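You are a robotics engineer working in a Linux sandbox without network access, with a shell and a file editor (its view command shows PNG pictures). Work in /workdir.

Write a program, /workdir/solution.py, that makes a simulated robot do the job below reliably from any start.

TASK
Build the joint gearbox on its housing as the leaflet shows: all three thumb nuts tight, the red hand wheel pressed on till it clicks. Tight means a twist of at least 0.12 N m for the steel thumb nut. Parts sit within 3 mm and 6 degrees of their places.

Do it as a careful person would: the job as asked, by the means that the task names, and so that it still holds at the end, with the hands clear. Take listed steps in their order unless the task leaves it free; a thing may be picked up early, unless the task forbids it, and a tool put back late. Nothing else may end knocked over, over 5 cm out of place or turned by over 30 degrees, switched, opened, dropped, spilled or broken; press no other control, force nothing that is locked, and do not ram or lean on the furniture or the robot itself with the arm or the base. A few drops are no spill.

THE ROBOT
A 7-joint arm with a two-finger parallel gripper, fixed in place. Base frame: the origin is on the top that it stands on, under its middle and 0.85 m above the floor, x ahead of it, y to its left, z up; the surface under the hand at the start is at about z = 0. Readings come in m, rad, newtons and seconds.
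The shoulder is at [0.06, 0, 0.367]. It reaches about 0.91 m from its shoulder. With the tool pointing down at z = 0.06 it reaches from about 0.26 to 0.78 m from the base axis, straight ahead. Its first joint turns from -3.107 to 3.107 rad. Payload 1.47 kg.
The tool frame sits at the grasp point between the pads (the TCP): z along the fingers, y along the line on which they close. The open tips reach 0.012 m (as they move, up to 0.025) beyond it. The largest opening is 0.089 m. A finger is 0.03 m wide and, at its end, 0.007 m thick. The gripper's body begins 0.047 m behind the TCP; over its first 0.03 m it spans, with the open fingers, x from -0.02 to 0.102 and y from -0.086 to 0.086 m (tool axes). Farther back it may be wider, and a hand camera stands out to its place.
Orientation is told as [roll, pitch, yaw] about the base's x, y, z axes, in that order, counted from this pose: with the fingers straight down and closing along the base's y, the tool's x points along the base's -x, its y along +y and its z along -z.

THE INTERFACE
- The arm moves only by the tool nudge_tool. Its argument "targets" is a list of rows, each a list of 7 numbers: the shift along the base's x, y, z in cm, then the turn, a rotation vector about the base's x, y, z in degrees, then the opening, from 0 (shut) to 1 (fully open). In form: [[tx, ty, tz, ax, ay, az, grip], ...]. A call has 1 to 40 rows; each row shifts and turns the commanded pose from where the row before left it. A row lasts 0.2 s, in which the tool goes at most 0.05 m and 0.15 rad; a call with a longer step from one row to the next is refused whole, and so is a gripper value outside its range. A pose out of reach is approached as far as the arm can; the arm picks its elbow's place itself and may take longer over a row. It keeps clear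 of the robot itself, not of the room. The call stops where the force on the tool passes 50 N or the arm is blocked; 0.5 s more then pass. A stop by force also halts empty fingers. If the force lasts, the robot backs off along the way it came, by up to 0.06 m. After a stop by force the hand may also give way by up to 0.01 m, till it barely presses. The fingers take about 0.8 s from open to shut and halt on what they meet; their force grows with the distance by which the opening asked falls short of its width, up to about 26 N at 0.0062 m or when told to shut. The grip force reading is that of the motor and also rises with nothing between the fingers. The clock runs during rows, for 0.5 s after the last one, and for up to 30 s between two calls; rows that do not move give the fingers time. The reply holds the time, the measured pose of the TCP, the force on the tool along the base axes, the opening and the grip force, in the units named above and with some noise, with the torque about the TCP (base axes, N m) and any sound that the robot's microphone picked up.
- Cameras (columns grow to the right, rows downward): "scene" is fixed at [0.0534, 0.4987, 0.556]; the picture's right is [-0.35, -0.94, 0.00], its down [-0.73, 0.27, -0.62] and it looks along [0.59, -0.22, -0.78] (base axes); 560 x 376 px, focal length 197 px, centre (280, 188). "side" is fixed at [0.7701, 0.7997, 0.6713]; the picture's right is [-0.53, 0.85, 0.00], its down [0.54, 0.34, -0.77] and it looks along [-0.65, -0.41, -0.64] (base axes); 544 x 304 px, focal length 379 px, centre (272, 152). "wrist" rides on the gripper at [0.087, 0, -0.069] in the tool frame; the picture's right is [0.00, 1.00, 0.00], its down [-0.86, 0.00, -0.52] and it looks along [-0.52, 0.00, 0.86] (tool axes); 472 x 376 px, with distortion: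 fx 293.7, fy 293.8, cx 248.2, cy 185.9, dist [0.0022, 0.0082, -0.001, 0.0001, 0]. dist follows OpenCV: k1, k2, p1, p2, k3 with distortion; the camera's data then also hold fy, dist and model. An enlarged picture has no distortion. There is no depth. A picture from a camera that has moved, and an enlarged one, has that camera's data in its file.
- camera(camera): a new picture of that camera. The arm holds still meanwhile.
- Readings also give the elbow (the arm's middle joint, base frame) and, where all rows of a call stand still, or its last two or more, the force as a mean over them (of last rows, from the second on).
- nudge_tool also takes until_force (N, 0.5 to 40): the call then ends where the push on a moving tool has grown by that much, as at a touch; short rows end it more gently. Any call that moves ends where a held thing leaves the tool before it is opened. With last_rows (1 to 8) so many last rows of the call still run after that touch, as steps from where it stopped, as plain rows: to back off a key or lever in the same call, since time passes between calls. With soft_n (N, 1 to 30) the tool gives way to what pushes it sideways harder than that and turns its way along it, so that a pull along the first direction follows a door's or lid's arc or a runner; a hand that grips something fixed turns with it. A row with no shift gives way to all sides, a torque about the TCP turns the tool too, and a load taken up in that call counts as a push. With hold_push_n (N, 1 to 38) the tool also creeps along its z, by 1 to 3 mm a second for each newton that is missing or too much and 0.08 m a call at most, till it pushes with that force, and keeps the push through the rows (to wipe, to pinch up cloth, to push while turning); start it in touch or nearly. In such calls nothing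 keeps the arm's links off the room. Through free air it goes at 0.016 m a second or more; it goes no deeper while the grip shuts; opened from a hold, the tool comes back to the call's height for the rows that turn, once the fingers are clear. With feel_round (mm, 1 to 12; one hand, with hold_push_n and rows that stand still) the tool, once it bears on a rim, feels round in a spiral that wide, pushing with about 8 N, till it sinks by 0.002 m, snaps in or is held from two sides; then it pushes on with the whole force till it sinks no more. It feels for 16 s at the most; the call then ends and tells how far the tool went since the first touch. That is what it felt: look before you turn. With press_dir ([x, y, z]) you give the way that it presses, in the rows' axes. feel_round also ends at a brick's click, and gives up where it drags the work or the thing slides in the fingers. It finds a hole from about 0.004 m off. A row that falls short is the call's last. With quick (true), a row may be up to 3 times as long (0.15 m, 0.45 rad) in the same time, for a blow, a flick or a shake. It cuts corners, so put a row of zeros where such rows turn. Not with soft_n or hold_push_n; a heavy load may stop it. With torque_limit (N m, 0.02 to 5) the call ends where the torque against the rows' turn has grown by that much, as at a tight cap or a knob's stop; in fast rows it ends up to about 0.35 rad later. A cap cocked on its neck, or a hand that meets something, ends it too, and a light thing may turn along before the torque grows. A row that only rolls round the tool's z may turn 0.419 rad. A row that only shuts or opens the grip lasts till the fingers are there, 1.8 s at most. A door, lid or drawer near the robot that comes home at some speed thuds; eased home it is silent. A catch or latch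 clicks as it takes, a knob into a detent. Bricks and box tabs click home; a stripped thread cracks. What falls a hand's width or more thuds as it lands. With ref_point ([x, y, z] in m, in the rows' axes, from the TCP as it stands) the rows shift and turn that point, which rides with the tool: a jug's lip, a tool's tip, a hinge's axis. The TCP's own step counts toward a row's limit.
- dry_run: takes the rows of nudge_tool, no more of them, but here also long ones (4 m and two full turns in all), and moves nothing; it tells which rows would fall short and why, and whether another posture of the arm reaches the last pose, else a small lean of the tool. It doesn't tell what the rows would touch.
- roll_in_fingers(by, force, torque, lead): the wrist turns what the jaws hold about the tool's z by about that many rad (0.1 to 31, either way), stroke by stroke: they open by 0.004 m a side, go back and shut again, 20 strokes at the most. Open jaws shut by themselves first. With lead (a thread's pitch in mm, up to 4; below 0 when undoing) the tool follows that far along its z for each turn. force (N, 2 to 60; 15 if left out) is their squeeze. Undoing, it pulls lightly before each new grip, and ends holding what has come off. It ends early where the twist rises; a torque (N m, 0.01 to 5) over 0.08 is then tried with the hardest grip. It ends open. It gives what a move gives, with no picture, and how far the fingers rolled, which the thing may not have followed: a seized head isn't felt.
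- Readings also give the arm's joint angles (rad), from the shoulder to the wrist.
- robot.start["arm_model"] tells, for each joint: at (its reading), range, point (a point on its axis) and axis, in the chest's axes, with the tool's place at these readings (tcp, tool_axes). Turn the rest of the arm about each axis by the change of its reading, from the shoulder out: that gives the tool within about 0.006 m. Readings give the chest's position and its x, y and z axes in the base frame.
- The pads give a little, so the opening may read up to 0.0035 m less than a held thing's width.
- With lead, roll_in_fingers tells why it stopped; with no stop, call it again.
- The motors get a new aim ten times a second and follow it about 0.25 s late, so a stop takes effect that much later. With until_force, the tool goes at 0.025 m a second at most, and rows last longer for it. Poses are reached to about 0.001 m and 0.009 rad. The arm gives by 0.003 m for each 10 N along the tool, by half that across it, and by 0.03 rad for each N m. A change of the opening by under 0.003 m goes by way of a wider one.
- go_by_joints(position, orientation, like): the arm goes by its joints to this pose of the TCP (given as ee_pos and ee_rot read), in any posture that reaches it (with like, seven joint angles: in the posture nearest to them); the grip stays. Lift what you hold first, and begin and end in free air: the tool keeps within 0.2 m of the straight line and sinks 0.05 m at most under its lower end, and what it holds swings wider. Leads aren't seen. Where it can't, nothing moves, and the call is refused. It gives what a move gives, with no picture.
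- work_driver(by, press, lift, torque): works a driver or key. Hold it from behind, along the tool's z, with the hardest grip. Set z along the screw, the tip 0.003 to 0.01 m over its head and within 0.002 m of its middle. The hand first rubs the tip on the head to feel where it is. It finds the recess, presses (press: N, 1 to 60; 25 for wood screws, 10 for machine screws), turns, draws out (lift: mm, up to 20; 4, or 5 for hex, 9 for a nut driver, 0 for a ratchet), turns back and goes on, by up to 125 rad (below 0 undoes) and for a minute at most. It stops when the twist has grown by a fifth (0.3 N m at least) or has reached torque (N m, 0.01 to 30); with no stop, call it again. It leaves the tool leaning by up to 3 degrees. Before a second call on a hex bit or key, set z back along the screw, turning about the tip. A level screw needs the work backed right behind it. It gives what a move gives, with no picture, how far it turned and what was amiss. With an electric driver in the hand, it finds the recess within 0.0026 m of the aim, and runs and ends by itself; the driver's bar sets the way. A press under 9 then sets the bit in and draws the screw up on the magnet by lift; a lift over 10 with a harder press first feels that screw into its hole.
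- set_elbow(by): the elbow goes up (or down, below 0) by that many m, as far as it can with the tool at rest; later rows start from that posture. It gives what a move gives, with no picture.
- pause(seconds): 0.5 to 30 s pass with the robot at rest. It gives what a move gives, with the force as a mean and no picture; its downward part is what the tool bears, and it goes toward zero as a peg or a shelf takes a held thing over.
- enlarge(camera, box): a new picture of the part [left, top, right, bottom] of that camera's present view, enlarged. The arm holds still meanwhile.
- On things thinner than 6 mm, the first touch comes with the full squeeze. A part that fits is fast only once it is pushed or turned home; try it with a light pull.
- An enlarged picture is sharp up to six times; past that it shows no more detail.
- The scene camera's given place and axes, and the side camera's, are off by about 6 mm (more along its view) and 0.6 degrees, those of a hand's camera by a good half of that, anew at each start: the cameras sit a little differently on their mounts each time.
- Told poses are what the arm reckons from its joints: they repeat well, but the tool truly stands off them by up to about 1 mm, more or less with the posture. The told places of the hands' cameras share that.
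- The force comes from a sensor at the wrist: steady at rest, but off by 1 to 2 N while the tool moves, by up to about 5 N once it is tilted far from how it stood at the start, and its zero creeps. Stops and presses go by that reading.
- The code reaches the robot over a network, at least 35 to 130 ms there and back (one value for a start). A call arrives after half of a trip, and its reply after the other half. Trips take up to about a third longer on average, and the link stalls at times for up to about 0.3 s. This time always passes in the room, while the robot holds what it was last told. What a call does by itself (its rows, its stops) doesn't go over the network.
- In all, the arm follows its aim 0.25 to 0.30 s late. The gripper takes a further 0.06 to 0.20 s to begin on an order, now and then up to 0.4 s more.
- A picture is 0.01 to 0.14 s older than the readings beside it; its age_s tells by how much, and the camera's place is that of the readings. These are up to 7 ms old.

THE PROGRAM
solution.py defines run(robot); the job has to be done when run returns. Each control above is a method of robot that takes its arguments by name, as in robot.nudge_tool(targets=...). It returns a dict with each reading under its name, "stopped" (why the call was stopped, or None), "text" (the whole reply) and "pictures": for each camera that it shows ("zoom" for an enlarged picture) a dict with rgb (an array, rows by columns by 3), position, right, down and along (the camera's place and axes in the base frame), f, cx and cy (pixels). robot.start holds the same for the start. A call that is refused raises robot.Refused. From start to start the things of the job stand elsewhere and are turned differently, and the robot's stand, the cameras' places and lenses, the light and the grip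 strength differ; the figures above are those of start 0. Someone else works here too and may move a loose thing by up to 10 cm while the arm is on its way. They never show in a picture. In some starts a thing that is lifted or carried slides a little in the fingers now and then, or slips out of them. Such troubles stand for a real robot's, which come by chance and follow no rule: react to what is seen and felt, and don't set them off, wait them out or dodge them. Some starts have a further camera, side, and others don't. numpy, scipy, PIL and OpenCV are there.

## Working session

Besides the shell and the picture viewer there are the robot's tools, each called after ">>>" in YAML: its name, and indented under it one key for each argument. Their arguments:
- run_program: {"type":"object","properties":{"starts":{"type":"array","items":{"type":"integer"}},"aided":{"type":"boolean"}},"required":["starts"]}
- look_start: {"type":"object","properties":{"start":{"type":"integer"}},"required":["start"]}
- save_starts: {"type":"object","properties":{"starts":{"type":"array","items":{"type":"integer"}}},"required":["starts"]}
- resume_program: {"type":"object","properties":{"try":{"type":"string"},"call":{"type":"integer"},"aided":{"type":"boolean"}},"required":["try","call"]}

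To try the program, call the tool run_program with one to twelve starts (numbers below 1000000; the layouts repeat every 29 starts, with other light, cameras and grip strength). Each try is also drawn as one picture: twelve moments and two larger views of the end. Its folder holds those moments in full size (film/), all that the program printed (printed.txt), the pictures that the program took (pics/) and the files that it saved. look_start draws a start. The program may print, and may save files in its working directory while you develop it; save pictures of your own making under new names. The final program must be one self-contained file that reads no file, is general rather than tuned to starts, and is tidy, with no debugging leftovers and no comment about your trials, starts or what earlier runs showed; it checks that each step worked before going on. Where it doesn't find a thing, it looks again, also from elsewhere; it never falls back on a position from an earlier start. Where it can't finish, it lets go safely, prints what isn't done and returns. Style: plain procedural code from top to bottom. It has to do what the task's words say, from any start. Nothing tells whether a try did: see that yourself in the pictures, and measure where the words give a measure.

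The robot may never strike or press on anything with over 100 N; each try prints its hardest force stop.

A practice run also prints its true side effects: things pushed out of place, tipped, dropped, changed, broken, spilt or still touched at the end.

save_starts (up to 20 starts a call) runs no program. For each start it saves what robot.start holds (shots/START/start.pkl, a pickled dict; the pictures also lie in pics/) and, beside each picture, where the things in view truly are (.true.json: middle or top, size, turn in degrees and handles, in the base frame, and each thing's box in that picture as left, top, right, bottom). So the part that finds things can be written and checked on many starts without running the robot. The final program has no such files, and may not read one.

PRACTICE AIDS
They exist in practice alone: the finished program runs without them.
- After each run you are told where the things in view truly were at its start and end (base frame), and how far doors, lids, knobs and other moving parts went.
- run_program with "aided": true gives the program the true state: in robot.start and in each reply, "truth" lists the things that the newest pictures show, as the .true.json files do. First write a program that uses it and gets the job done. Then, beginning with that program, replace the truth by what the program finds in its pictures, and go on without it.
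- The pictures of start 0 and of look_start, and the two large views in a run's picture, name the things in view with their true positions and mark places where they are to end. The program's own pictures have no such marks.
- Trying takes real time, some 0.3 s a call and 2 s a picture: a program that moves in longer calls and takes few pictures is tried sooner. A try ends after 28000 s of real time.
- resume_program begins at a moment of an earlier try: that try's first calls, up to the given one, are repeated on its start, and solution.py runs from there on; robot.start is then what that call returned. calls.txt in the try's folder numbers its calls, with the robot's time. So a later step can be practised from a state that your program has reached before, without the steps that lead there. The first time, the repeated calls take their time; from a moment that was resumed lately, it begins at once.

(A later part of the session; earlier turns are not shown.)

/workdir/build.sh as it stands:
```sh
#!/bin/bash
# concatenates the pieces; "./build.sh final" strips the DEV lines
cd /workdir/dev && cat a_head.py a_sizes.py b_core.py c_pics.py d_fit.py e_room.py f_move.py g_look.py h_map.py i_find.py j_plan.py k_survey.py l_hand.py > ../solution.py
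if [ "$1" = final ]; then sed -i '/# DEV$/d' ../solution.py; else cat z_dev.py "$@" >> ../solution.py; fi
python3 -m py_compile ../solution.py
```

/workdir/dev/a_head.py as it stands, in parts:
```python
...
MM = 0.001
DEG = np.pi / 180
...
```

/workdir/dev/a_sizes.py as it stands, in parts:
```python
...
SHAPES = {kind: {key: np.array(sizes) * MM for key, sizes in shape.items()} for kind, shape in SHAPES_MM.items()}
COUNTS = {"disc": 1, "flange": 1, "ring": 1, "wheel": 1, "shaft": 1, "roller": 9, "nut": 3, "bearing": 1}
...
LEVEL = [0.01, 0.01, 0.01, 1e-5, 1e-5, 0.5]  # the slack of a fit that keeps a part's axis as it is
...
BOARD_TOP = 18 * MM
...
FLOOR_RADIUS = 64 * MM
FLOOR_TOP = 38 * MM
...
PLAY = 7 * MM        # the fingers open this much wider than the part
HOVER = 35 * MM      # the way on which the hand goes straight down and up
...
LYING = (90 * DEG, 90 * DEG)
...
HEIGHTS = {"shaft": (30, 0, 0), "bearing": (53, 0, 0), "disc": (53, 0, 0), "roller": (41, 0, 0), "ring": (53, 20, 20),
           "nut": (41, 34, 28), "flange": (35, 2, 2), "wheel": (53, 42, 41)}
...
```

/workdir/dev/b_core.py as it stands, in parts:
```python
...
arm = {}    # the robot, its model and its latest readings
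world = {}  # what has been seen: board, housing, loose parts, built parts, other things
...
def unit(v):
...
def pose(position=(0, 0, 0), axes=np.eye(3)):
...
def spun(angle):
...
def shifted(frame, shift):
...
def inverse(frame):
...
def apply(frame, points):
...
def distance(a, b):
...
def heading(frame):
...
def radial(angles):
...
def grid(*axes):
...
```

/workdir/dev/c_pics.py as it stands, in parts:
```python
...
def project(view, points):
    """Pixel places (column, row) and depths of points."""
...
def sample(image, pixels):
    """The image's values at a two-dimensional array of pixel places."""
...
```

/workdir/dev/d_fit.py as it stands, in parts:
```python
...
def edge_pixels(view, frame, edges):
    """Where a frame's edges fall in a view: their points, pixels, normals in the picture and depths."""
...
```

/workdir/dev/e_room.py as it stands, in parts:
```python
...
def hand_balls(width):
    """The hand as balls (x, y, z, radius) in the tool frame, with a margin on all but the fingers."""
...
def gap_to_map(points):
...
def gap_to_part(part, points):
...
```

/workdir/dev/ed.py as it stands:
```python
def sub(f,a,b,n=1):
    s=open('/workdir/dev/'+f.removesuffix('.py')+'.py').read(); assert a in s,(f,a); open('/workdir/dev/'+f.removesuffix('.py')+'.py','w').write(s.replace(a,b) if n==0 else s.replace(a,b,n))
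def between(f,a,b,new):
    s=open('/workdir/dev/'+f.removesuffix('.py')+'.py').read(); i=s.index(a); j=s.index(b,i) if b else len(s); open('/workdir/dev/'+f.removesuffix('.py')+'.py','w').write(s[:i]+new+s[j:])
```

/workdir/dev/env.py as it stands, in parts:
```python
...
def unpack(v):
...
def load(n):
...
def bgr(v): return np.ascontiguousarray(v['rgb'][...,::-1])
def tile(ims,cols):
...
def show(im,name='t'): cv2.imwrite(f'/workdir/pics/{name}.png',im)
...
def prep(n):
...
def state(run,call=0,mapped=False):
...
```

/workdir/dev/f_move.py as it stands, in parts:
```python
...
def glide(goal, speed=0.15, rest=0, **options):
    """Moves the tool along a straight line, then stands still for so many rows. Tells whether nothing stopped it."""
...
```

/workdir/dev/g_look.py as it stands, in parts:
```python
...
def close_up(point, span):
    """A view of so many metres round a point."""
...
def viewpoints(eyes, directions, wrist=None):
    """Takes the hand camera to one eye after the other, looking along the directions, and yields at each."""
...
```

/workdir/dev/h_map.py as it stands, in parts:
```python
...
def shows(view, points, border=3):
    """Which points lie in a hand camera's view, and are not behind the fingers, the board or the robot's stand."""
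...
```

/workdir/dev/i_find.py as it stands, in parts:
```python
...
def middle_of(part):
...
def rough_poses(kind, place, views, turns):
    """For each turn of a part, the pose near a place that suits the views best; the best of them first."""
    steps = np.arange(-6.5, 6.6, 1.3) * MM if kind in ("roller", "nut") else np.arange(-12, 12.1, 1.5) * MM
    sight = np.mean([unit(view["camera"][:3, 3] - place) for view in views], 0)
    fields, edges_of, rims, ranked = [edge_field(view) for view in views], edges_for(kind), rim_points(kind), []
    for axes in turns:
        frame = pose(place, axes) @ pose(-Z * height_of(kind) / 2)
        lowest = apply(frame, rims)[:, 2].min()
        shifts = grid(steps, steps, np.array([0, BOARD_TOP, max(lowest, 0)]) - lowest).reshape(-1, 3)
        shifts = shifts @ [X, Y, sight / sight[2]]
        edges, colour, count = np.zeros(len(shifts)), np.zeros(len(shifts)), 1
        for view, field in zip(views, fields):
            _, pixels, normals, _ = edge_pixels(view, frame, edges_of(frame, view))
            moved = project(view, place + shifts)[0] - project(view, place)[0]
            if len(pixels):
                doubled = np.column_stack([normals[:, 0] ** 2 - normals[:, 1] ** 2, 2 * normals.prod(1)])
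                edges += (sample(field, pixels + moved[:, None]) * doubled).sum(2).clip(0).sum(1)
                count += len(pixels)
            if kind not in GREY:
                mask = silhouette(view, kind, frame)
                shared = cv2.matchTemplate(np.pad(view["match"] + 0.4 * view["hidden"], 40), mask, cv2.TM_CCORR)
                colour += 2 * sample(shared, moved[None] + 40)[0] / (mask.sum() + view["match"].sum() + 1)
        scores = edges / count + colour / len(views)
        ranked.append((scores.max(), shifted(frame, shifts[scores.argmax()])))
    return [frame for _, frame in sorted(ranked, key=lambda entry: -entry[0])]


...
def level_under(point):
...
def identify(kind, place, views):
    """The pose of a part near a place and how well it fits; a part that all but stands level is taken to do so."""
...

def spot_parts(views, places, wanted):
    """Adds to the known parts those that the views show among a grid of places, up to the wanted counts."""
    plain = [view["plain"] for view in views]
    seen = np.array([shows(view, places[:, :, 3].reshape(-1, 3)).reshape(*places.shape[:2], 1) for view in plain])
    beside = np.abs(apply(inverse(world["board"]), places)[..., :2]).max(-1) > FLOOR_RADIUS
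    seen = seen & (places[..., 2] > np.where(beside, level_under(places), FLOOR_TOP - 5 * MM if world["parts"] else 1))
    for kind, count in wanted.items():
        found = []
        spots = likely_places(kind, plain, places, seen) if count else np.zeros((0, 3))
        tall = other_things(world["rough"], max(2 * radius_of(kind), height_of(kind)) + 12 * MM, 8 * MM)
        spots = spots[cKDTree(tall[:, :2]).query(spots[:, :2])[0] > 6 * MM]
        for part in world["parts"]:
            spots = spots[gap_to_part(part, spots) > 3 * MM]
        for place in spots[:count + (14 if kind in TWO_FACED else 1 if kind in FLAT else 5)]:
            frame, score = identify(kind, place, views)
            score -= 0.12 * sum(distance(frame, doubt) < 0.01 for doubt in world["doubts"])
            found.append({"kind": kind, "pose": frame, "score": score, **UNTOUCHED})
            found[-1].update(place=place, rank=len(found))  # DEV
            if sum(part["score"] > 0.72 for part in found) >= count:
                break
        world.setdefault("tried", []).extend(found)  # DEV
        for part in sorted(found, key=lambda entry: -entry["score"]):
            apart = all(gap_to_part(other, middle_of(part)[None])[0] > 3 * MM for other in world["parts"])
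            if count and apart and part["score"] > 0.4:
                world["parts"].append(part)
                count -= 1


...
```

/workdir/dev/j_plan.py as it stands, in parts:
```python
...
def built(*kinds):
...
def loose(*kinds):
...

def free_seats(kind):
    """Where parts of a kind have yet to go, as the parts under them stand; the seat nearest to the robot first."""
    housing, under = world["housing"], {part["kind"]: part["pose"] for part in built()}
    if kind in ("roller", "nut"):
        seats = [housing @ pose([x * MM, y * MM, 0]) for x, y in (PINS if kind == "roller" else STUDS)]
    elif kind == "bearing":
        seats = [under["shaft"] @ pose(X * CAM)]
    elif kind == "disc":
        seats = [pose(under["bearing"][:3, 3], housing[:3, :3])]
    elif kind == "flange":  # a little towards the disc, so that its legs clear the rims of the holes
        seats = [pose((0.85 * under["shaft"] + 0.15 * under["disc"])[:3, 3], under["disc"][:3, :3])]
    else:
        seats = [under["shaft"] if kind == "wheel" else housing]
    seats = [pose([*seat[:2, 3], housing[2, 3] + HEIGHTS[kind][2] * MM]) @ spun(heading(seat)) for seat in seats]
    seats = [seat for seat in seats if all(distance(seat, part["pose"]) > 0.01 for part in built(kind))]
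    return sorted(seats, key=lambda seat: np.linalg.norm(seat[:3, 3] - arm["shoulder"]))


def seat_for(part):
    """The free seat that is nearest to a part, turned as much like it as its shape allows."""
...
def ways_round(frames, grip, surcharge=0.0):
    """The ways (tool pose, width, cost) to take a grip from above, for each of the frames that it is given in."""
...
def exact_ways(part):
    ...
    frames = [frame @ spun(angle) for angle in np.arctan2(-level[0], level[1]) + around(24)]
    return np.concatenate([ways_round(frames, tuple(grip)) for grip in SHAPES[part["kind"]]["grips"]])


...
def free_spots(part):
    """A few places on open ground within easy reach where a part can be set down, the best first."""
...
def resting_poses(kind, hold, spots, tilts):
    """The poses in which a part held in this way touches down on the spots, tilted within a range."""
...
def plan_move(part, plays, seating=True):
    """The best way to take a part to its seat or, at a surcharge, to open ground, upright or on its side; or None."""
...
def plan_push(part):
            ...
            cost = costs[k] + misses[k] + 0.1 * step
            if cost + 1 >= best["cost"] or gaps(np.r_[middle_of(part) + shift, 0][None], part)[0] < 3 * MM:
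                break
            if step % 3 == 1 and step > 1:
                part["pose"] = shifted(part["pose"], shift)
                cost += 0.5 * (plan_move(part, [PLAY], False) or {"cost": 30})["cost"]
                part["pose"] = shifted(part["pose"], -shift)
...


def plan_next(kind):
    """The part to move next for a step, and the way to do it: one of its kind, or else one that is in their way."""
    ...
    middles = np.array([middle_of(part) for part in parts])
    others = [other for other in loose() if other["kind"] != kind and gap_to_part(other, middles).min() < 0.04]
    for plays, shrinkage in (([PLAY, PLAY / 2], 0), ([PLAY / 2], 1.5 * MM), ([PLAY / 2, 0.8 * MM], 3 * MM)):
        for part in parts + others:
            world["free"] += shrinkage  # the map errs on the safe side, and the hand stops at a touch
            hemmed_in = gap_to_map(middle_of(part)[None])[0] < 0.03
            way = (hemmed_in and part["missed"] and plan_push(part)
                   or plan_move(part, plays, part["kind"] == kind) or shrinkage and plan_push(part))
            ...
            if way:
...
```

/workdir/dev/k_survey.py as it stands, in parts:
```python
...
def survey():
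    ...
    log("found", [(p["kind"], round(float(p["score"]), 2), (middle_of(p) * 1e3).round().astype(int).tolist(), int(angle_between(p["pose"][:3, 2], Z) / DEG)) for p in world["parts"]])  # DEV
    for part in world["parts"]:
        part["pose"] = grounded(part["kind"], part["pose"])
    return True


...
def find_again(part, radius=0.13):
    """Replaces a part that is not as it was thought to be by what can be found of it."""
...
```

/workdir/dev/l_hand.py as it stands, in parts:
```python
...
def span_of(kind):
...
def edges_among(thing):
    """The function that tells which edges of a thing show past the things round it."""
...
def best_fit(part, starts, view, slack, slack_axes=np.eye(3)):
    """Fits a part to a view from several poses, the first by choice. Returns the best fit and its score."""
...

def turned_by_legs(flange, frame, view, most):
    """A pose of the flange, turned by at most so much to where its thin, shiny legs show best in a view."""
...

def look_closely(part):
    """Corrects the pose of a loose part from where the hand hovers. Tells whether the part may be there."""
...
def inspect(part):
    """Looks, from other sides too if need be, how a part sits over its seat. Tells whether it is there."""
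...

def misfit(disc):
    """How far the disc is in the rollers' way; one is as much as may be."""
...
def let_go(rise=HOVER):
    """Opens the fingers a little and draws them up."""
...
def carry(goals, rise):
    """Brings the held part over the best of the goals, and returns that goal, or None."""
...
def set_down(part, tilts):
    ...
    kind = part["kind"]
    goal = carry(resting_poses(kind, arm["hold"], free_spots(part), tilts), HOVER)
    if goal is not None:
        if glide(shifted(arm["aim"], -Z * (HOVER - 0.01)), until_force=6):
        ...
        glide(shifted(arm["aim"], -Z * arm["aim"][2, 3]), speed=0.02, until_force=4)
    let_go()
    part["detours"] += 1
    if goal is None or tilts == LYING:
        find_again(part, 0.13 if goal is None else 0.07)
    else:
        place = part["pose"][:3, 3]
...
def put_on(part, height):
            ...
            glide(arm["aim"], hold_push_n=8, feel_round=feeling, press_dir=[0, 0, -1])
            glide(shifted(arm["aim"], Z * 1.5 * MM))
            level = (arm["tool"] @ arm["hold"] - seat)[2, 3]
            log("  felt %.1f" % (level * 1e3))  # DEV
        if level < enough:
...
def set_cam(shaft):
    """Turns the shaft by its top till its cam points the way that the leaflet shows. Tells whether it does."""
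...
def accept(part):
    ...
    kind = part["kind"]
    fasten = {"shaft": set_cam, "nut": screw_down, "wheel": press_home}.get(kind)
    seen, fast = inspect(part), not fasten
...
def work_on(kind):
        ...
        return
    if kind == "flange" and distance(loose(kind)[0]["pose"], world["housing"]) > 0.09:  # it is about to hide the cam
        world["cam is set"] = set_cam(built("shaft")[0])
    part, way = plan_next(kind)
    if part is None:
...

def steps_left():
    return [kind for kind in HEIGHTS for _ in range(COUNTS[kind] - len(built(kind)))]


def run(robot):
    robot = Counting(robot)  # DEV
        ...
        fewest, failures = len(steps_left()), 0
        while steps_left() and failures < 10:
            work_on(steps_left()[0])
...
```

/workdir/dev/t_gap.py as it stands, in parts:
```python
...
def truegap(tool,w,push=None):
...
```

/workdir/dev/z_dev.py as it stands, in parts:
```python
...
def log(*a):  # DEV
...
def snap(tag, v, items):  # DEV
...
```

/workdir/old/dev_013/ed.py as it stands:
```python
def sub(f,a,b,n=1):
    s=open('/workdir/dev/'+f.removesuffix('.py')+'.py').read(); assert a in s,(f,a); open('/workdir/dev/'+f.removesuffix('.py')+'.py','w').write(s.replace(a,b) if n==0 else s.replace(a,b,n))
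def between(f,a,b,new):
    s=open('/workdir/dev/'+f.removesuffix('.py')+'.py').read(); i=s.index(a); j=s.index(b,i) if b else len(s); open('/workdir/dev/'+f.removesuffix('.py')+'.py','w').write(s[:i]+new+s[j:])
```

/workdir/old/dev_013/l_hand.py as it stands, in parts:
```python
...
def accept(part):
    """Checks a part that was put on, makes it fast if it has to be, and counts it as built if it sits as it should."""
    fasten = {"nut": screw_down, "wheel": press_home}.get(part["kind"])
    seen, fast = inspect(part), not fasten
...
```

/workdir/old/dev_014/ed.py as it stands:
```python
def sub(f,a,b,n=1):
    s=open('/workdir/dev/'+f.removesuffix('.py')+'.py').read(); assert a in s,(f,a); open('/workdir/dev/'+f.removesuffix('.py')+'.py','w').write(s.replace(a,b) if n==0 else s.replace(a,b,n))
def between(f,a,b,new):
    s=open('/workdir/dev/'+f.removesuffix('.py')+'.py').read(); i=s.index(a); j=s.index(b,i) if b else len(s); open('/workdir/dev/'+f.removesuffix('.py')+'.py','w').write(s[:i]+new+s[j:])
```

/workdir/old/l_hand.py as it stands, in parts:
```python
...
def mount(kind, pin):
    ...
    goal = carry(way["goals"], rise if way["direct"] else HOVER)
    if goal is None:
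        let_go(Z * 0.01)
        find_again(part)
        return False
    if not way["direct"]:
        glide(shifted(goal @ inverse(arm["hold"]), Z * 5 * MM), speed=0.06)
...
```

View /workdir/pics/t.png

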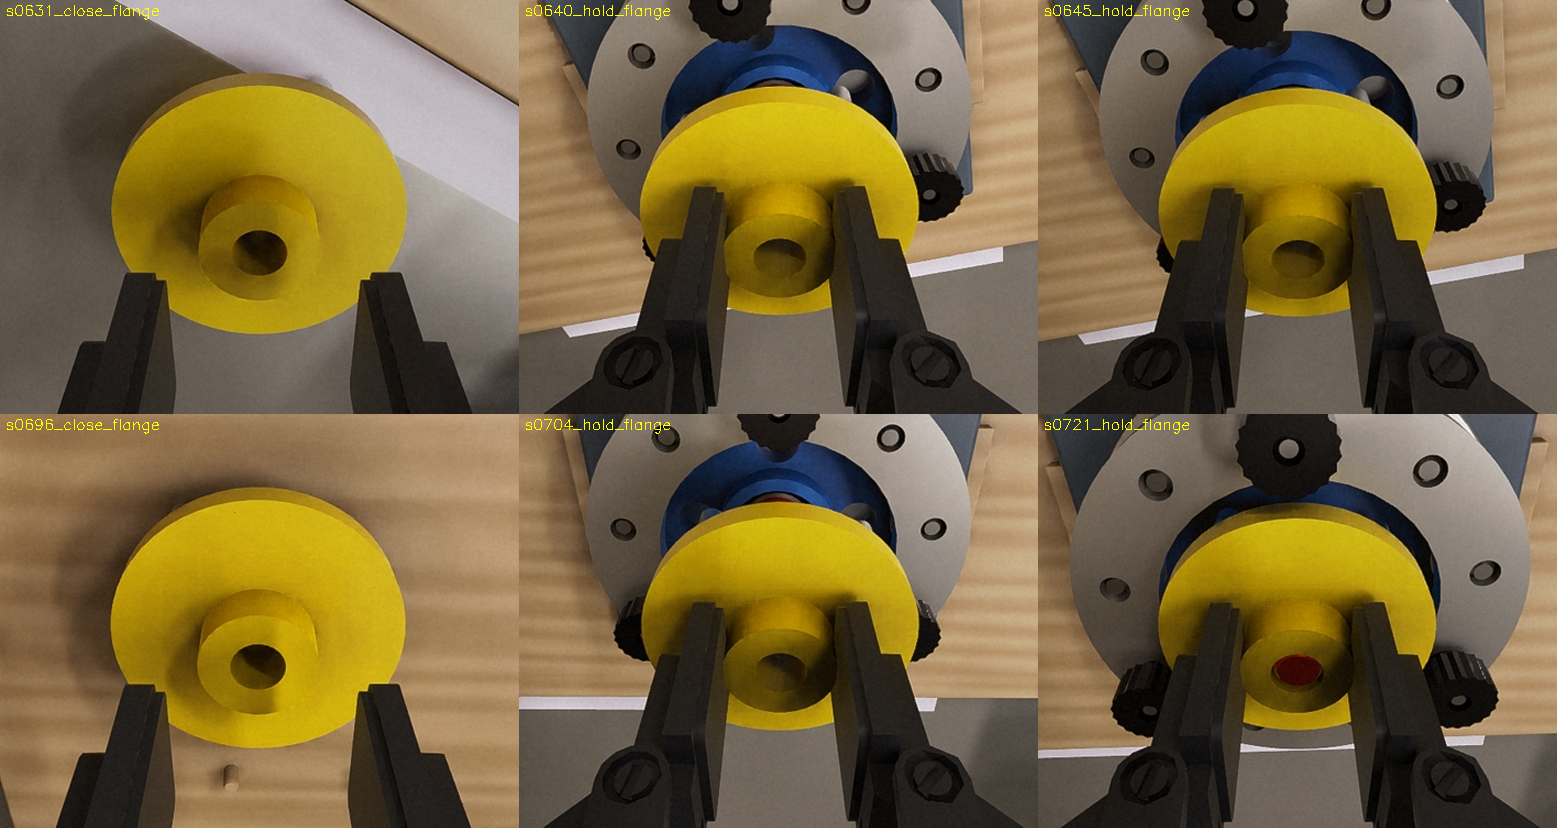

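```bash
cd /workdir && cat > /tmp/t.py <<'E'
exec(open('/workdir/dev/env.py').read())
fs=sorted(glob.glob('runs/014_start93/look*.pkl')); print(fs[:4])
k,place,r,V=pickle.load(open(fs[2],'rb')); V=[unpack(v) for v in V]
ims=[]
for v in V:
    c=project(v,np.array([.34,.75,.02]))[0].astype(int); im=np.pad(bgr(v),((300,300),(400,400),(0,0)))
    ims.append(im[c[1]+300-220:c[1]+300+220,c[0]+400-360:c[0]+400+360])
show(tile(ims,2))
state('014_start93',500,True)
B=world['board']
ys=np.arange(330,460,8)
print('     ',ys)
for x in range(-60,200,20):
    P=apply(B,grid([x*MM],ys*MM,np.arange(0,400,4)*MM)[0]); g=gap_to_map(P)
    print('%4d'%x,((g<=0).sum(1)*4))
E
python3 /tmp/t.py
```

```text
['runs/014_start93/look0221.pkl', 'runs/014_start93/look0446.pkl', 'runs/014_start93/look0484.pkl', 'runs/014_start93/look0504.pkl']
      [330 338 346 354 362 370 378 386 394 402 410 418 426 434 442 450 458]
 -60 [0 0 0 0 0 0 0 0 0 0 0 0 0 0 0 0 0]
 -40 [0 0 0 0 0 0 0 0 0 0 0 0 0 0 0 0 0]
 -20 [0 0 0 0 0 0 0 0 0 0 0 0 0 0 0 0 0]
   0 [ 0  0 32 76 88  0  0  0  0 96  0  0  0  0  0  0  0]
  20 [ 0  0 52 64 72 76 76 80  0 84 88  0  0  0  0  0  0]
  40 [ 0  0 36 56 68 68 72 72 76 80  0  0  0  0  0  0  0]
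  60 [ 0  0  0 56 68 68 72 72  0  0  0  0  0  0  0  0  0]
  80 [ 0  0  0 56 72 72 76 76  0  0  0  0  0  0  0  0  0]
 100 [ 0  0  0 52 72 68 76 76  0  0  0  0  0  0  0  0  0]
 120 [  0   0   0  44  72 104 104 104   0   0   0   0   0   0   0   0   0]
 140 [  0   0   0 104 104 104 104 104   0   0   0   0   0   0   0   0   0]
 160 [  0   0   0  48 104 104 104 104   0   0   0   0   0   0   0   0   0]
 180 [  0   0   0 104 104 104 104 104   0   0   0   0   0   0   0   0   0]
```

View /workdir/pics/t.png

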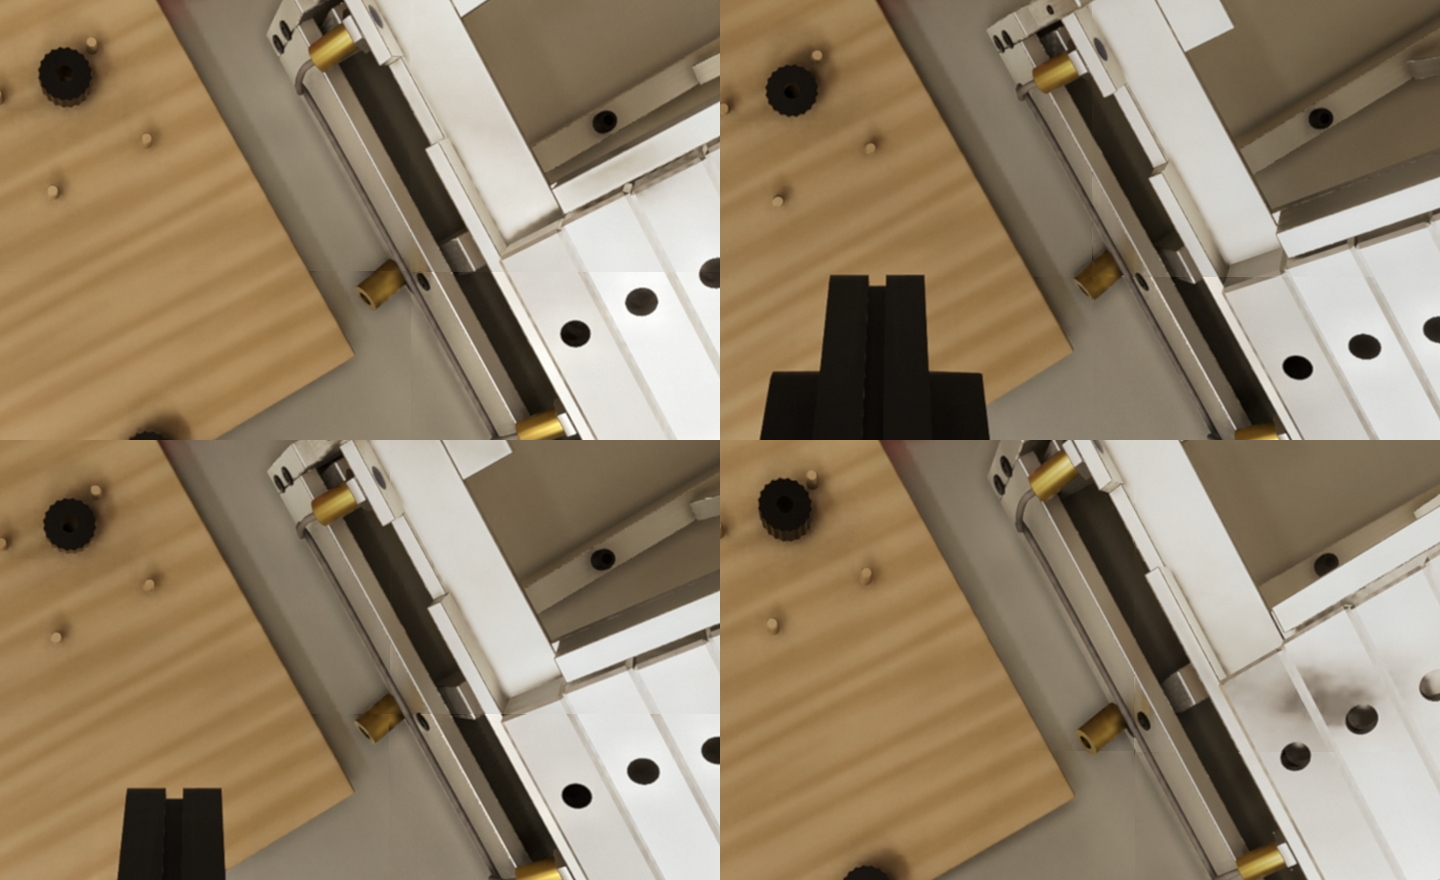

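```bash
cd /workdir && cat > /tmp/e.py <<'E'
exec(open('/workdir/dev/ed.py').read())
sub('j_plan','''part)[0] < 3 * MM:
                break''','''part)[0] < MM:
                break''')
sub('j_plan','''cost += 0.5 * (plan_move(part, [PLAY], False) or {"cost": 30})["cost"]''','''cost += (plan_move(part, [PLAY], False) or {"cost": 30})["cost"]
                if os.environ.get("V"): print("     ", along.round(1), step, "%.1f %.1f %.1f" % (costs[k], misses[k], cost))  # DEV''')
E
python3 /tmp/e.py; ./build.sh; cat > dev/t_state.py <<'E'
"""plans the next move at a saved state: RUN CALL.."""
exec(open('/workdir/dev/t_gap.py').read().split('for run in')[0])
run=sys.argv[1]
for call in sys.argv[2:]:
    n,kind=state(run,int(call),True); B=inverse(world['board']); S.log=lambda *a:0; t=time.time()
    p,w=plan_next(kind)
    if not w: print(n,'NONE %.0fs'%(time.time()-t)); continue
    op=w.get('opening',0); g,T=truegap(w['tool'],op,w.get('push')); l=B@w['tool']; f=apply(l,hand_balls(op)[:,:3])
    print(n,p['kind'],(apply(B,middle_of(p))*1e3).round(),'PUSH %s'%(B[:3,:3]@w['push']*1e3).round() if 'push' in w else 'tilts %s play %.1f'%(w['tilts'] and round(w['tilts'][1]/DEG),(op-w['width'])*1e3),'low',(f[f[:,2].argmin()]*1e3).round(),'z',l[:3,2].round(2),'x',l[:3,0].round(1),'cost %.1f true %.1f  %.0fs'%(w['cost'],g.min()*1e3,time.time()-t))
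E
export OMP_NUM_THREADS=1; (V=1 timeout 550 python3 dev/t_state.py 014_start93 408 > /tmp/a.out 2>&1 &  V=1 timeout 550 python3 dev/t_state.py 014_start93 484 446 > /tmp/b.out 2>&1; wait); cat /tmp/a.out /tmp/b.out
```

```text
      [ 1. -0.  0.] 4 3.0 0.3 15.1
      [ 1. -0.  0.] 7 2.6 0.8 16.1
      [ 1. -0.  0.] 10 3.8 0.0 16.8
      [ 1. -0.  0.] 13 4.2 0.8 16.9
      [-1.  0.  0.] 4 3.0 0.3 33.7
      [-1.  0.  0.] 7 3.0 0.3 34.0
408 roller [ 36. 333.   7.] PUSH [40. -0. -0.] low [ 26. 323.   5.] z [-0.    0.34 -0.94] x [-1.  0.  0.] cost 15.1 true -0.3  20s
      [ 1. -0.  0.] 4 1.7 1.6 33.7
      [ 1. -0.  0.] 7 3.3 0.7 34.7
      [-1.  0.  0.] 4 1.7 1.6 33.7
      [-1.  0.  0.] 7 1.7 1.6 34.0
484 roller [105. 339.   8.] PUSH [40. -0. -0.] low [ 93. 329.   7.] z [-0.    0.53 -0.85] x [ 1. -0. -0.] cost 33.7 true 6.3  14s
      [ 1. -0.  0.] 4 2.1 0.2 32.7
      [ 1. -0.  0.] 7 2.1 0.6 17.8
      [ 1. -0.  0.] 10 4.3 0.3 35.6
      [-1.  0.  0.] 4 1.8 0.4 32.6
      [-1.  0.  0.] 7 3.9 0.5 35.1
      [-1.  0.  0.] 10 4.0 0.5 20.6
446 roller [ 71. 337.   7.] PUSH [70. -0. -0.] low [ 59. 328.   5.] z [-0.    0.47 -0.88] x [ 1. -0. -0.] cost 17.8 true 7.3  16s
```

```bash
cd /workdir && cat > /tmp/t.py <<'E'
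exec(open('/workdir/dev/env.py').read())
S.log=lambda *a:0
state('014_start60',180,True); B=inverse(world['board']); p=loose('bearing')[0]
print([ (apply(B,s)*1e3).round().tolist() for s in free_spots(p)])
for k in ('disc','ring','flange','shaft','wheel','roller'): print(k,len(free_spots(loose(k)[0])))
state('014_start93',408,True); B=inverse(world['board']); p=loose('roller')[0]
print([ (apply(B,s)*1e3).round().tolist() for s in free_spots(p)])
print([(q['kind'],(apply(B,middle_of(q))*1e3).round().tolist()) for q in loose()])
P=p['pose']
for dy in (0,6):
  for dx in (-160,-130,-100,-70,-40,0,40,70,100,130,160):
    p['pose']=shifted(P,world['board'][:3,:3]@[dx*MM,dy*MM,0]); t=time.time(); w=plan_move(p,[PLAY],False); 
    print(dx,dy,w and ('%.1f'%w['cost'],round(w['tilts'][1]/DEG),(B@w['tool'])[:3,2].round(2).tolist()),'%.0fs'%(time.time()-t))
E
timeout 550 python3 /tmp/t.py
```

```text
[[-90.0, 130.0, 18.0], [60.0, -130.0, 18.0], [-190.0, 80.0, 0.0], [-20.0, 140.0, 18.0], [-190.0, -100.0, 0.0], [50.0, 170.0, 18.0]]
disc 4
ring 0
flange 6Traceback (most recent call last):
  File "/tmp/t.py", line 5, in <module>
    for k in ('disc','ring','flange','shaft','wheel','roller'): print(k,len(free_spots(loose(k)[0])))
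                                                                                       ~~~~~~~~^^^
IndexError: list index out of range
```

```bash
cd /workdir && sed -i '3,5d' /tmp/t.py && timeout 550 python3 /tmp/t.py
```

```text
[[-100.0, 130.0, 18.0], [-50.0, -150.0, 18.0], [-190.0, 140.0, 0.0], [-190.0, 70.0, 0.0], [-30.0, 130.0, 18.0], [-190.0, 0.0, 0.0]]
[('flange', [-70.0, -255.0, 37.0]), ('ring', [55.0, -235.0, 30.0]), ('wheel', [-67.0, 334.0, 9.0]), ('roller', [36.0, 333.0, 7.0]), ('nut', [104.0, -4.0, 25.0]), ('nut', [-37.0, 258.0, 25.0]), ('nut', [115.0, 208.0, 25.0])]
-160 0 ('6.7', 90, [0.0, 0.25, -0.97]) 4s
-130 0 None 1s
-100 0 None 1s
-70 0 None 1s
-40 0 None 1s
0 0 None 1s
40 0 ('12.9', 90, [0.0, 0.37, -0.93]) 2s
70 0 ('13.0', 90, [0.01, 0.6, -0.8]) 2s
100 0 ('13.1', 90, [0.01, 0.6, -0.8]) 2s
130 0 ('10.6', 20, [0.01, 0.79, -0.62]) 3s
160 0 None 1s
-160 6 ('6.7', 90, [0.0, 0.25, -0.97]) 4s
-130 6 None 2s
-100 6 None 1s
-70 6 None 2s
-40 6 None 1s
0 6 None 1s
40 6 ('12.8', 20, [0.0, 0.37, -0.93]) 1s
70 6 None 1s
100 6 None 1s
130 6 None 1s
160 6 None 1s
```

```bash
cd /workdir && python3 - <<'E'
import json
d=json.load(open('shots/0/pics/000_scene.true.json')); print(d.keys())
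for t in d['things']:
    if any(k in t['name'] for k in ('shaft','housing','leaflet','disc','wheel')): print(t)
for k in d:
    if k!='things': print(k,str(d[k])[:1500])
E
```

```text
dict_keys(['time_s', 'things'])
{'name': 'red cam shaft', 'centre': [0.388, 0.296, 0.045], 'size': [0.02, 0.02, 0.053], 'yaw': -44.0, 'tilt': 0, 'foot_top_z': [0.018, 0.071], 'box': [299, 186, 306, 199]}
{'name': 'blue lobed disc', 'centre': [0.197, 0.265, 0.028], 'size': [0.09, 0.09, 0.02], 'yaw': -70.0, 'tilt': 0, 'foot_top_z': [0.018, 0.038], 'box': [324, 229, 359, 263]}
time_s 0.0
```

```bash
cd /workdir && cat > /tmp/t.py <<'E'
exec(open('/workdir/dev/env.py').read())
D=prep(73); B=world['board']
P=apply(B,grid(np.arange(0.42,0.14,-0.4*MM),np.arange(0.25,-0.25,-0.4*MM),[0.001])[:,:,0])
best=max(D['sharp'],key=lambda v:shows(v,P[::20,::20].reshape(-1,3)).sum())
show(sample(bgr(best),project(best,P)[0]))
E
python3 /tmp/t.py; ls runs | head -20; ls runs/00[1-3]*/pics | head -30
```

```text
003_start0
004_start0
005_start0
006_start0
006_start2
006_start4
007_start0
007_start15
007_start2
007_start3
007_start6
008_start0
008_start1
008_start10
008_start12
008_start16
008_start21
008_start22
008_start23
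008_start3
000_scene.json
000_scene.png
000_side.json
000_side.png
000_wrist.json
000_wrist.png
001_zoom.json
001_zoom.png
002_zoom.json
002_zoom.png
003_zoom.json
003_zoom.png
004_zoom.json
004_zoom.png
005_zoom.json
005_zoom.png
006_zoom.json
006_zoom.png
007_zoom.json
007_zoom.png
008_zoom.json
008_zoom.png
009_zoom.json
009_zoom.png
```

```bash
cd /workdir && python3 mont.py pics/t.png 8 0.33 $(ls runs/003_start0/pics/*zoom.png | head -32); ls pics | head -30; ls runs/003_start0/pics/*zoom.png | wc -l
```

```text
t.png
u.png
v.png
9
```

View /workdir/pics/t.png

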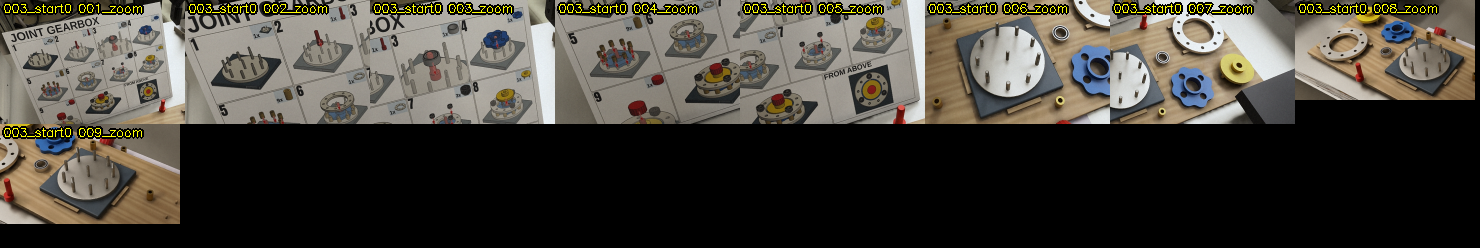

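```bash
cd /workdir && cat > /tmp/e.py <<'E'
exec(open('/workdir/dev/ed.py').read())
# 1 neighbours in the way
sub('j_plan','''    others = [other for other in loose() if other["kind"] != kind and gap_to_part(other, middles).min() < 0.04]
''','''    others = [other for other in loose() if other["kind"] != kind and gap_to_part(other, middles).min()
              < (0.13 if hemmed_in(parts[0]) and not level_under(middle_of(other)) and not other["detours"] else 0.04)]
''')
sub('j_plan','''            hemmed_in = gap_to_map(middle_of(part)[None])[0] < 0.03
            way = (hemmed_in and part["missed"]''','''            way = (hemmed_in(part) and part["missed"]''')
sub('j_plan','''def plan_next(kind):''','''def hemmed_in(part):
    return gap_to_map(middle_of(part)[None])[0] < 0.03


def plan_next(kind):''')
sub('j_plan','''cost += (plan_move(part, [PLAY], False) or {"cost": 30})["cost"]
''','''hopeless = {"cost": 10 + 25 * np.linalg.norm(middle_of(part) - arm["shoulder"])}
                cost += (plan_move(part, [PLAY], False) or hopeless)["cost"]
''')
sub('l_hand','failures < 10','failures < 14')
# 2 set down
sub('l_hand','''    goal = carry(resting_poses(kind, arm["hold"], free_spots(part), tilts), HOVER)
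''','''    spots = [spot + Z * 4 * MM for spot in free_spots(part)]  # if the part has slid, the fingers may touch down first
    goal = carry(resting_poses(kind, arm["hold"], spots, tilts), HOVER - 4 * MM)
''')
# 3 felt tolerance
sub('l_hand','''            glide(shifted(arm["aim"], Z * 1.5 * MM))
            level = (arm["tool"] @ arm["hold"] - seat)[2, 3]
''','''            level = (arm["tool"] @ arm["hold"] - seat)[2, 3] - 2 * MM * (part["kind"] in ("bearing", "disc"))
            glide(shifted(arm["aim"], Z * 1.5 * MM))
''')
# 4 parts round the shaft
sub('i_find','''        for part in world["parts"]:
            spots = spots[gap_to_part(part, spots) > 3 * MM]
''','''        for part in rivals(kind):
            spots = spots[gap_to_part(part, spots) > 3 * MM]
''')
sub('i_find','''[0] > 3 * MM for other in world["parts"])''','''[0] > 3 * MM for other in rivals(kind))''')
sub('i_find','''def spot_parts(''','''def rivals(kind):
    """The known parts in which the middle of a part of a kind can't be. Single parts may be round the built ones."""
    return [part for part in world["parts"] if COUNTS[kind] > 1 or not part["built"]]


def spot_parts(''')
# 5, 6
sub('l_hand','''{"shaft": set_cam, "nut": screw_down,''','''{"nut": screw_down,''')
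between('l_hand','''    if kind == "flange" and distance(loose(kind)[0]''','''    part, way = plan_next(kind)''','''    if kind in ("bearing", "flange") and distance(loose(kind)[0]["pose"], world["housing"]) > 0.09:
        world["cam is set"] = set_cam(built("shaft")[0])
        if kind == "flange":
            sight_legs(loose(kind)[0])
''')
between('l_hand','def turned_by_legs','def look_closely','''def leg_evidence(flange, frame, view, angles):
    """How well the flange's thin, shiny legs show in a view, for a pose of it turned by each of the angles."""
    tones, evidence = np.sqrt(cv2.GaussianBlur(view["rgb"].astype(np.float32).mean(2), (0, 0), 0.7) + 4), []
    for angle in angles:
        edges = edges_among(flange)(frame @ spun(angle), view)
        edges[:, 2] = edges[:, 2].clip(MM)  # their ends are chamfered
        _, pixels, normals, _ = edge_pixels(view, frame @ spun(angle), edges[edges[:, 2] < 17.5 * MM])
        evidence.append(0)
        if len(pixels):
            places = pixels[:, None] + np.array([-3.6, -1.2, 1.2, 3.6])[:, None] * normals[:, None]
            sideways = normals[:, None, ::-1] * [1, -1]
            profile = np.mean([sample(tones, places + k * sideways) for k in range(-3, 4)], 0)
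            evidence[-1] = (np.minimum(np.abs(profile @ [1, -3, 3, -1]) / 1.2, 1) - 0.2).sum() / np.sqrt(len(pixels))
    return np.array(evidence)


def turned_by_legs(flange, frame, view, most):
    """A pose of the flange, turned by at most so much to where its legs show clearly in a view."""
    angles = np.arange(-most, most + 0.1 * DEG, 0.5 * DEG)
    evidence = leg_evidence(flange, frame, view, angles)
    if "robot" in arm: log("  legs %.1f %.1f" % (evidence.max(), angles[evidence.argmax()] / DEG))  # DEV
    return frame @ spun(angles[evidence.argmax()]) if evidence.max() > 2.5 else frame


def sight_legs(flange):
    """Looks under the flange from two sides, to see how it is turned."""
    middle, angles, evidence = middle_of(flange), np.arange(-45, 45, 0.5) * DEG, []
    inward = world["housing"][:3, 3] - middle
    for side in radial(np.arctan2(inward[1], inward[0]) + np.array([20, -20, 60, -60, 110, -110, 180]) * DEG):
        for _ in viewpoints([middle + 0.19 * side + Z * 0.18], -unit(side + Z)):
            view = close_up(middle, span_of("flange"))
            found, score = best_fit(flange, [flange["pose"]], view, LEVEL)
            if score > 0.5:
                found = found @ spun(heading(inverse(found) @ flange["pose"]))
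                evidence.append(leg_evidence(flange, found, view, angles))
                log("  legs %.1f %.1f side %.2f" % (evidence[-1].max(), angles[evidence[-1].argmax()] / DEG, score))  # DEV
            snap("side_flange", view, [(edges_among(flange), found)])  # DEV
        if len(evidence) == 2:
            break
    if evidence:
        flange["pose"] = flange["pose"] @ spun(angles[sum(evidence).argmax()])


''')
sub('j_plan','''    return np.concatenate([ways_round(frames, tuple(grip)) for grip in SHAPES[part["kind"]]["grips"]])
''','''    ways = np.concatenate([ways_round(frames, tuple(grip)) for grip in SHAPES[part["kind"]]["grips"]])
    if part["kind"] == "flange":  # one of its legs had best face the hand camera
        ways["cost"] += 2 * np.prod(ways["tool"][:, :3, 0] @ frame[:3, :2], 1) ** 2
    return ways
''')
E
python3 /tmp/e.py; ./build.sh; cat dev/t_look.py; export OMP_NUM_THREADS=1; python3 dev/t_look.py 014_start60 243
```

```text
"""repeats a look_for offline: t_look.py RUN CALL"""
exec(open('/workdir/dev/env.py').read())
def relook(run,call):
    state(run,call-1); kind,place,radius,V=pickle.load(open(f'/workdir/runs/{run}/look{call:04d}.pkl','rb')); V=[unpack(v) for v in V]
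    f=f'/workdir/runs/{run}/cloud.npz'
    if os.path.exists(f): world.update(np.load(f))
    else: world.update(rough=np.load('/workdir/dev/cache/cloud%s.npy'%run.split('start')[1]),fine=np.zeros((0,3)),felt=np.zeros((0,3)))
    if len(loose(kind))+len(built(kind))==COUNTS[kind]:
        p=min(loose(kind),key=lambda p:np.linalg.norm(middle_of(p)-place)); world['parts']=[q for q in world['parts'] if q is not p]
    world.setdefault('felt',np.zeros((0,3))); build_map(); it=iter(V); S.viewpoints=lambda *a:V; S.sharp_view=lambda *a:next(it); S.log=print; arm['robot']=type('R',(),{'n':0}); os.chdir('/tmp'); world['tried']=[]
    look_for(kind,place,radius); return kind,V
if __name__=='__main__':
    kind,V=relook(sys.argv[1],int(sys.argv[2])); ims=[]
    for p in sorted([p for p in world['tried'] if p['kind']==kind],key=lambda p:-p['score'])[:2]:
        print(p['rank'],p['place'],p['score'],middle_of(p)); ims+=([draw(v,kind,p['pose'],2) for v in cut_outs(V,kind,p['place'])]+[np.zeros((9,9,3),np.uint8)]*4)[:4]
    show(tile(ims,4))
  still [] [('roller', 0.78)]
LOOKED for bearing [0.268 0.407 0.   ] 0.13 4 [('b', 0.6, array([268., 409.,  39.]), 13)]
10 [0.258 0.421 0.035] 0.6005735393128507 [0.268 0.409 0.039]
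12 [0.204 0.277 0.06 ] 0.27927496519785916 [0.195 0.27  0.04 ]
```

```bash
cd /workdir && cat > /tmp/e.py <<'E'
exec(open('/workdir/dev/ed.py').read())
between('i_find','def rivals(kind):','def spot_parts(','')
sub('i_find','''        for part in rivals(kind):
''','''        rivals = world["parts"] if COUNTS[kind] > 1 else loose()  # the single parts go round the built ones
        for part in rivals:
''')
sub('i_find','for other in rivals(kind))','for other in rivals)')
sub('i_find','''            score -= 0.12 * sum(distance(frame, doubt) < 0.01 for doubt in world["doubts"])
''','''            score -= 0.12 * sum(distance(frame, doubt) < 0.01 for doubt in world["doubts"])
            score -= 0.12 * any(gap_to_part(part, place[None])[0] < 3 * MM for part in built())
''')
sub('i_find','''        shifts = grid(steps, steps, np.array([0, BOARD_TOP, max(lowest, 0)]) - lowest).reshape(-1, 3)
''','''        shifts = grid(steps, steps, np.array([ground, BOARD_TOP, max(lowest, 0)]) - lowest).reshape(-1, 3)
''')
sub('i_find','''    for axes in turns:
        frame = pose(place, axes)''','''    ground = FLOOR_TOP * (np.hypot(*(place - world["housing"][:3, 3])[:2]) < FLOOR_RADIUS)
    for axes in turns:
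        frame = pose(place, axes)''')
sub('l_hand','''def misfit(disc):''','''def find_dropped(part):
    """Finds a part that has left the hand before its time; it may have fallen onto its seat."""
    due = part["kind"] == steps_left()[0]
    if not (due and np.hypot(*(part["pose"] - seat_for(part))[:2, 3]) < 0.01 and inspect(part)):
        find_again(part)


def misfit(disc):''')
sub('l_hand','''    if goal is None or tilts == LYING:
        find_again(part, 0.13 if goal is None else 0.07)
''','''    if goal is None:
        find_dropped(part)
    elif tilts == LYING:
        find_again(part, 0.07)
''')
sub('l_hand','''        let_go()
        find_again(part)
''','''        let_go()
        find_dropped(part)
''')
between('l_hand','def steps_left():','def run(robot)','')
sub('j_plan','''def free_seats(kind):''','''def steps_left():
    return [kind for kind in HEIGHTS for _ in range(COUNTS[kind] - len(built(kind)))]


def free_seats(kind):''')
E
python3 /tmp/e.py; ./build.sh; export OMP_NUM_THREADS=1; (python3 dev/t_look.py 014_start60 243 > /tmp/a.out 2>&1; cat > /tmp/t.py <<'E'
exec(open('/workdir/dev/env.py').read())
for run,call in (('014_start60',311),('014_start93',None)):
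    fs=sorted(glob.glob(f'/workdir/runs/{run}/look*.pkl'))
    for f in fs:
        kind,place,radius,V=pickle.load(open(f,'rb'))
        if abs(place[0]-.265)<.02 and abs(place[1]-.41)<.02: break
    V=[unpack(v) for v in V]; state(run,int(f[-8:-4])-1)
    for kind,z in (('wheel',.075),('wheel',.05),('ring',.045),('ring',.06),('flange',.06),('disc',.05)):
        fr,s=identify(kind,np.array([.266,.41,z]),V); print(run,kind,'%.2f'%s,fr[:3,3])
E
python3 /tmp/t.py >> /tmp/a.out 2>&1 ) & V=1 timeout 550 python3 dev/t_state.py 014_start93 408 > /tmp/b.out 2>&1; wait; cat /tmp/a.out /tmp/b.out
```

```text
  still [] [('roller', 0.78)]
LOOKED for bearing [0.268 0.407 0.   ] 0.13 4 [('b', 0.77, array([267., 408.,  43.]), 0)]
10 [0.258 0.421 0.035] 0.7724706149552549 [0.267 0.408 0.043]
8 [0.213 0.43  0.05 ] 0.2337693638415599 [0.206 0.417 0.064]
014_start60 wheel 0.47 [0.256 0.409 0.052]
014_start60 wheel 0.45 [0.276 0.405 0.059]
014_start60 ring 0.37 [0.262 0.411 0.036]
014_start60 ring 0.30 [0.265 0.412 0.037]
014_start60 flange -0.00 [0.267 0.408 0.021]
014_start60 disc 0.08 [0.27  0.405 0.042]
014_start93 wheel 0.49 [0.273 0.419 0.056]
014_start93 wheel 0.48 [0.265 0.413 0.039]
014_start93 ring 0.34 [0.264 0.41  0.036]
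014_start93 ring 0.31 [0.267 0.41  0.056]
014_start93 flange 0.04 [0.274 0.404 0.029]
014_start93 disc 0.77 [0.268 0.41  0.037]
408 wheel [-67. 334.   9.] tilts 25 play 7.0 low [-40. 320.   3.] z [-0.    0.26 -0.97] x [0.  1.  0.3] cost 4.6 true 25.1  4s
```

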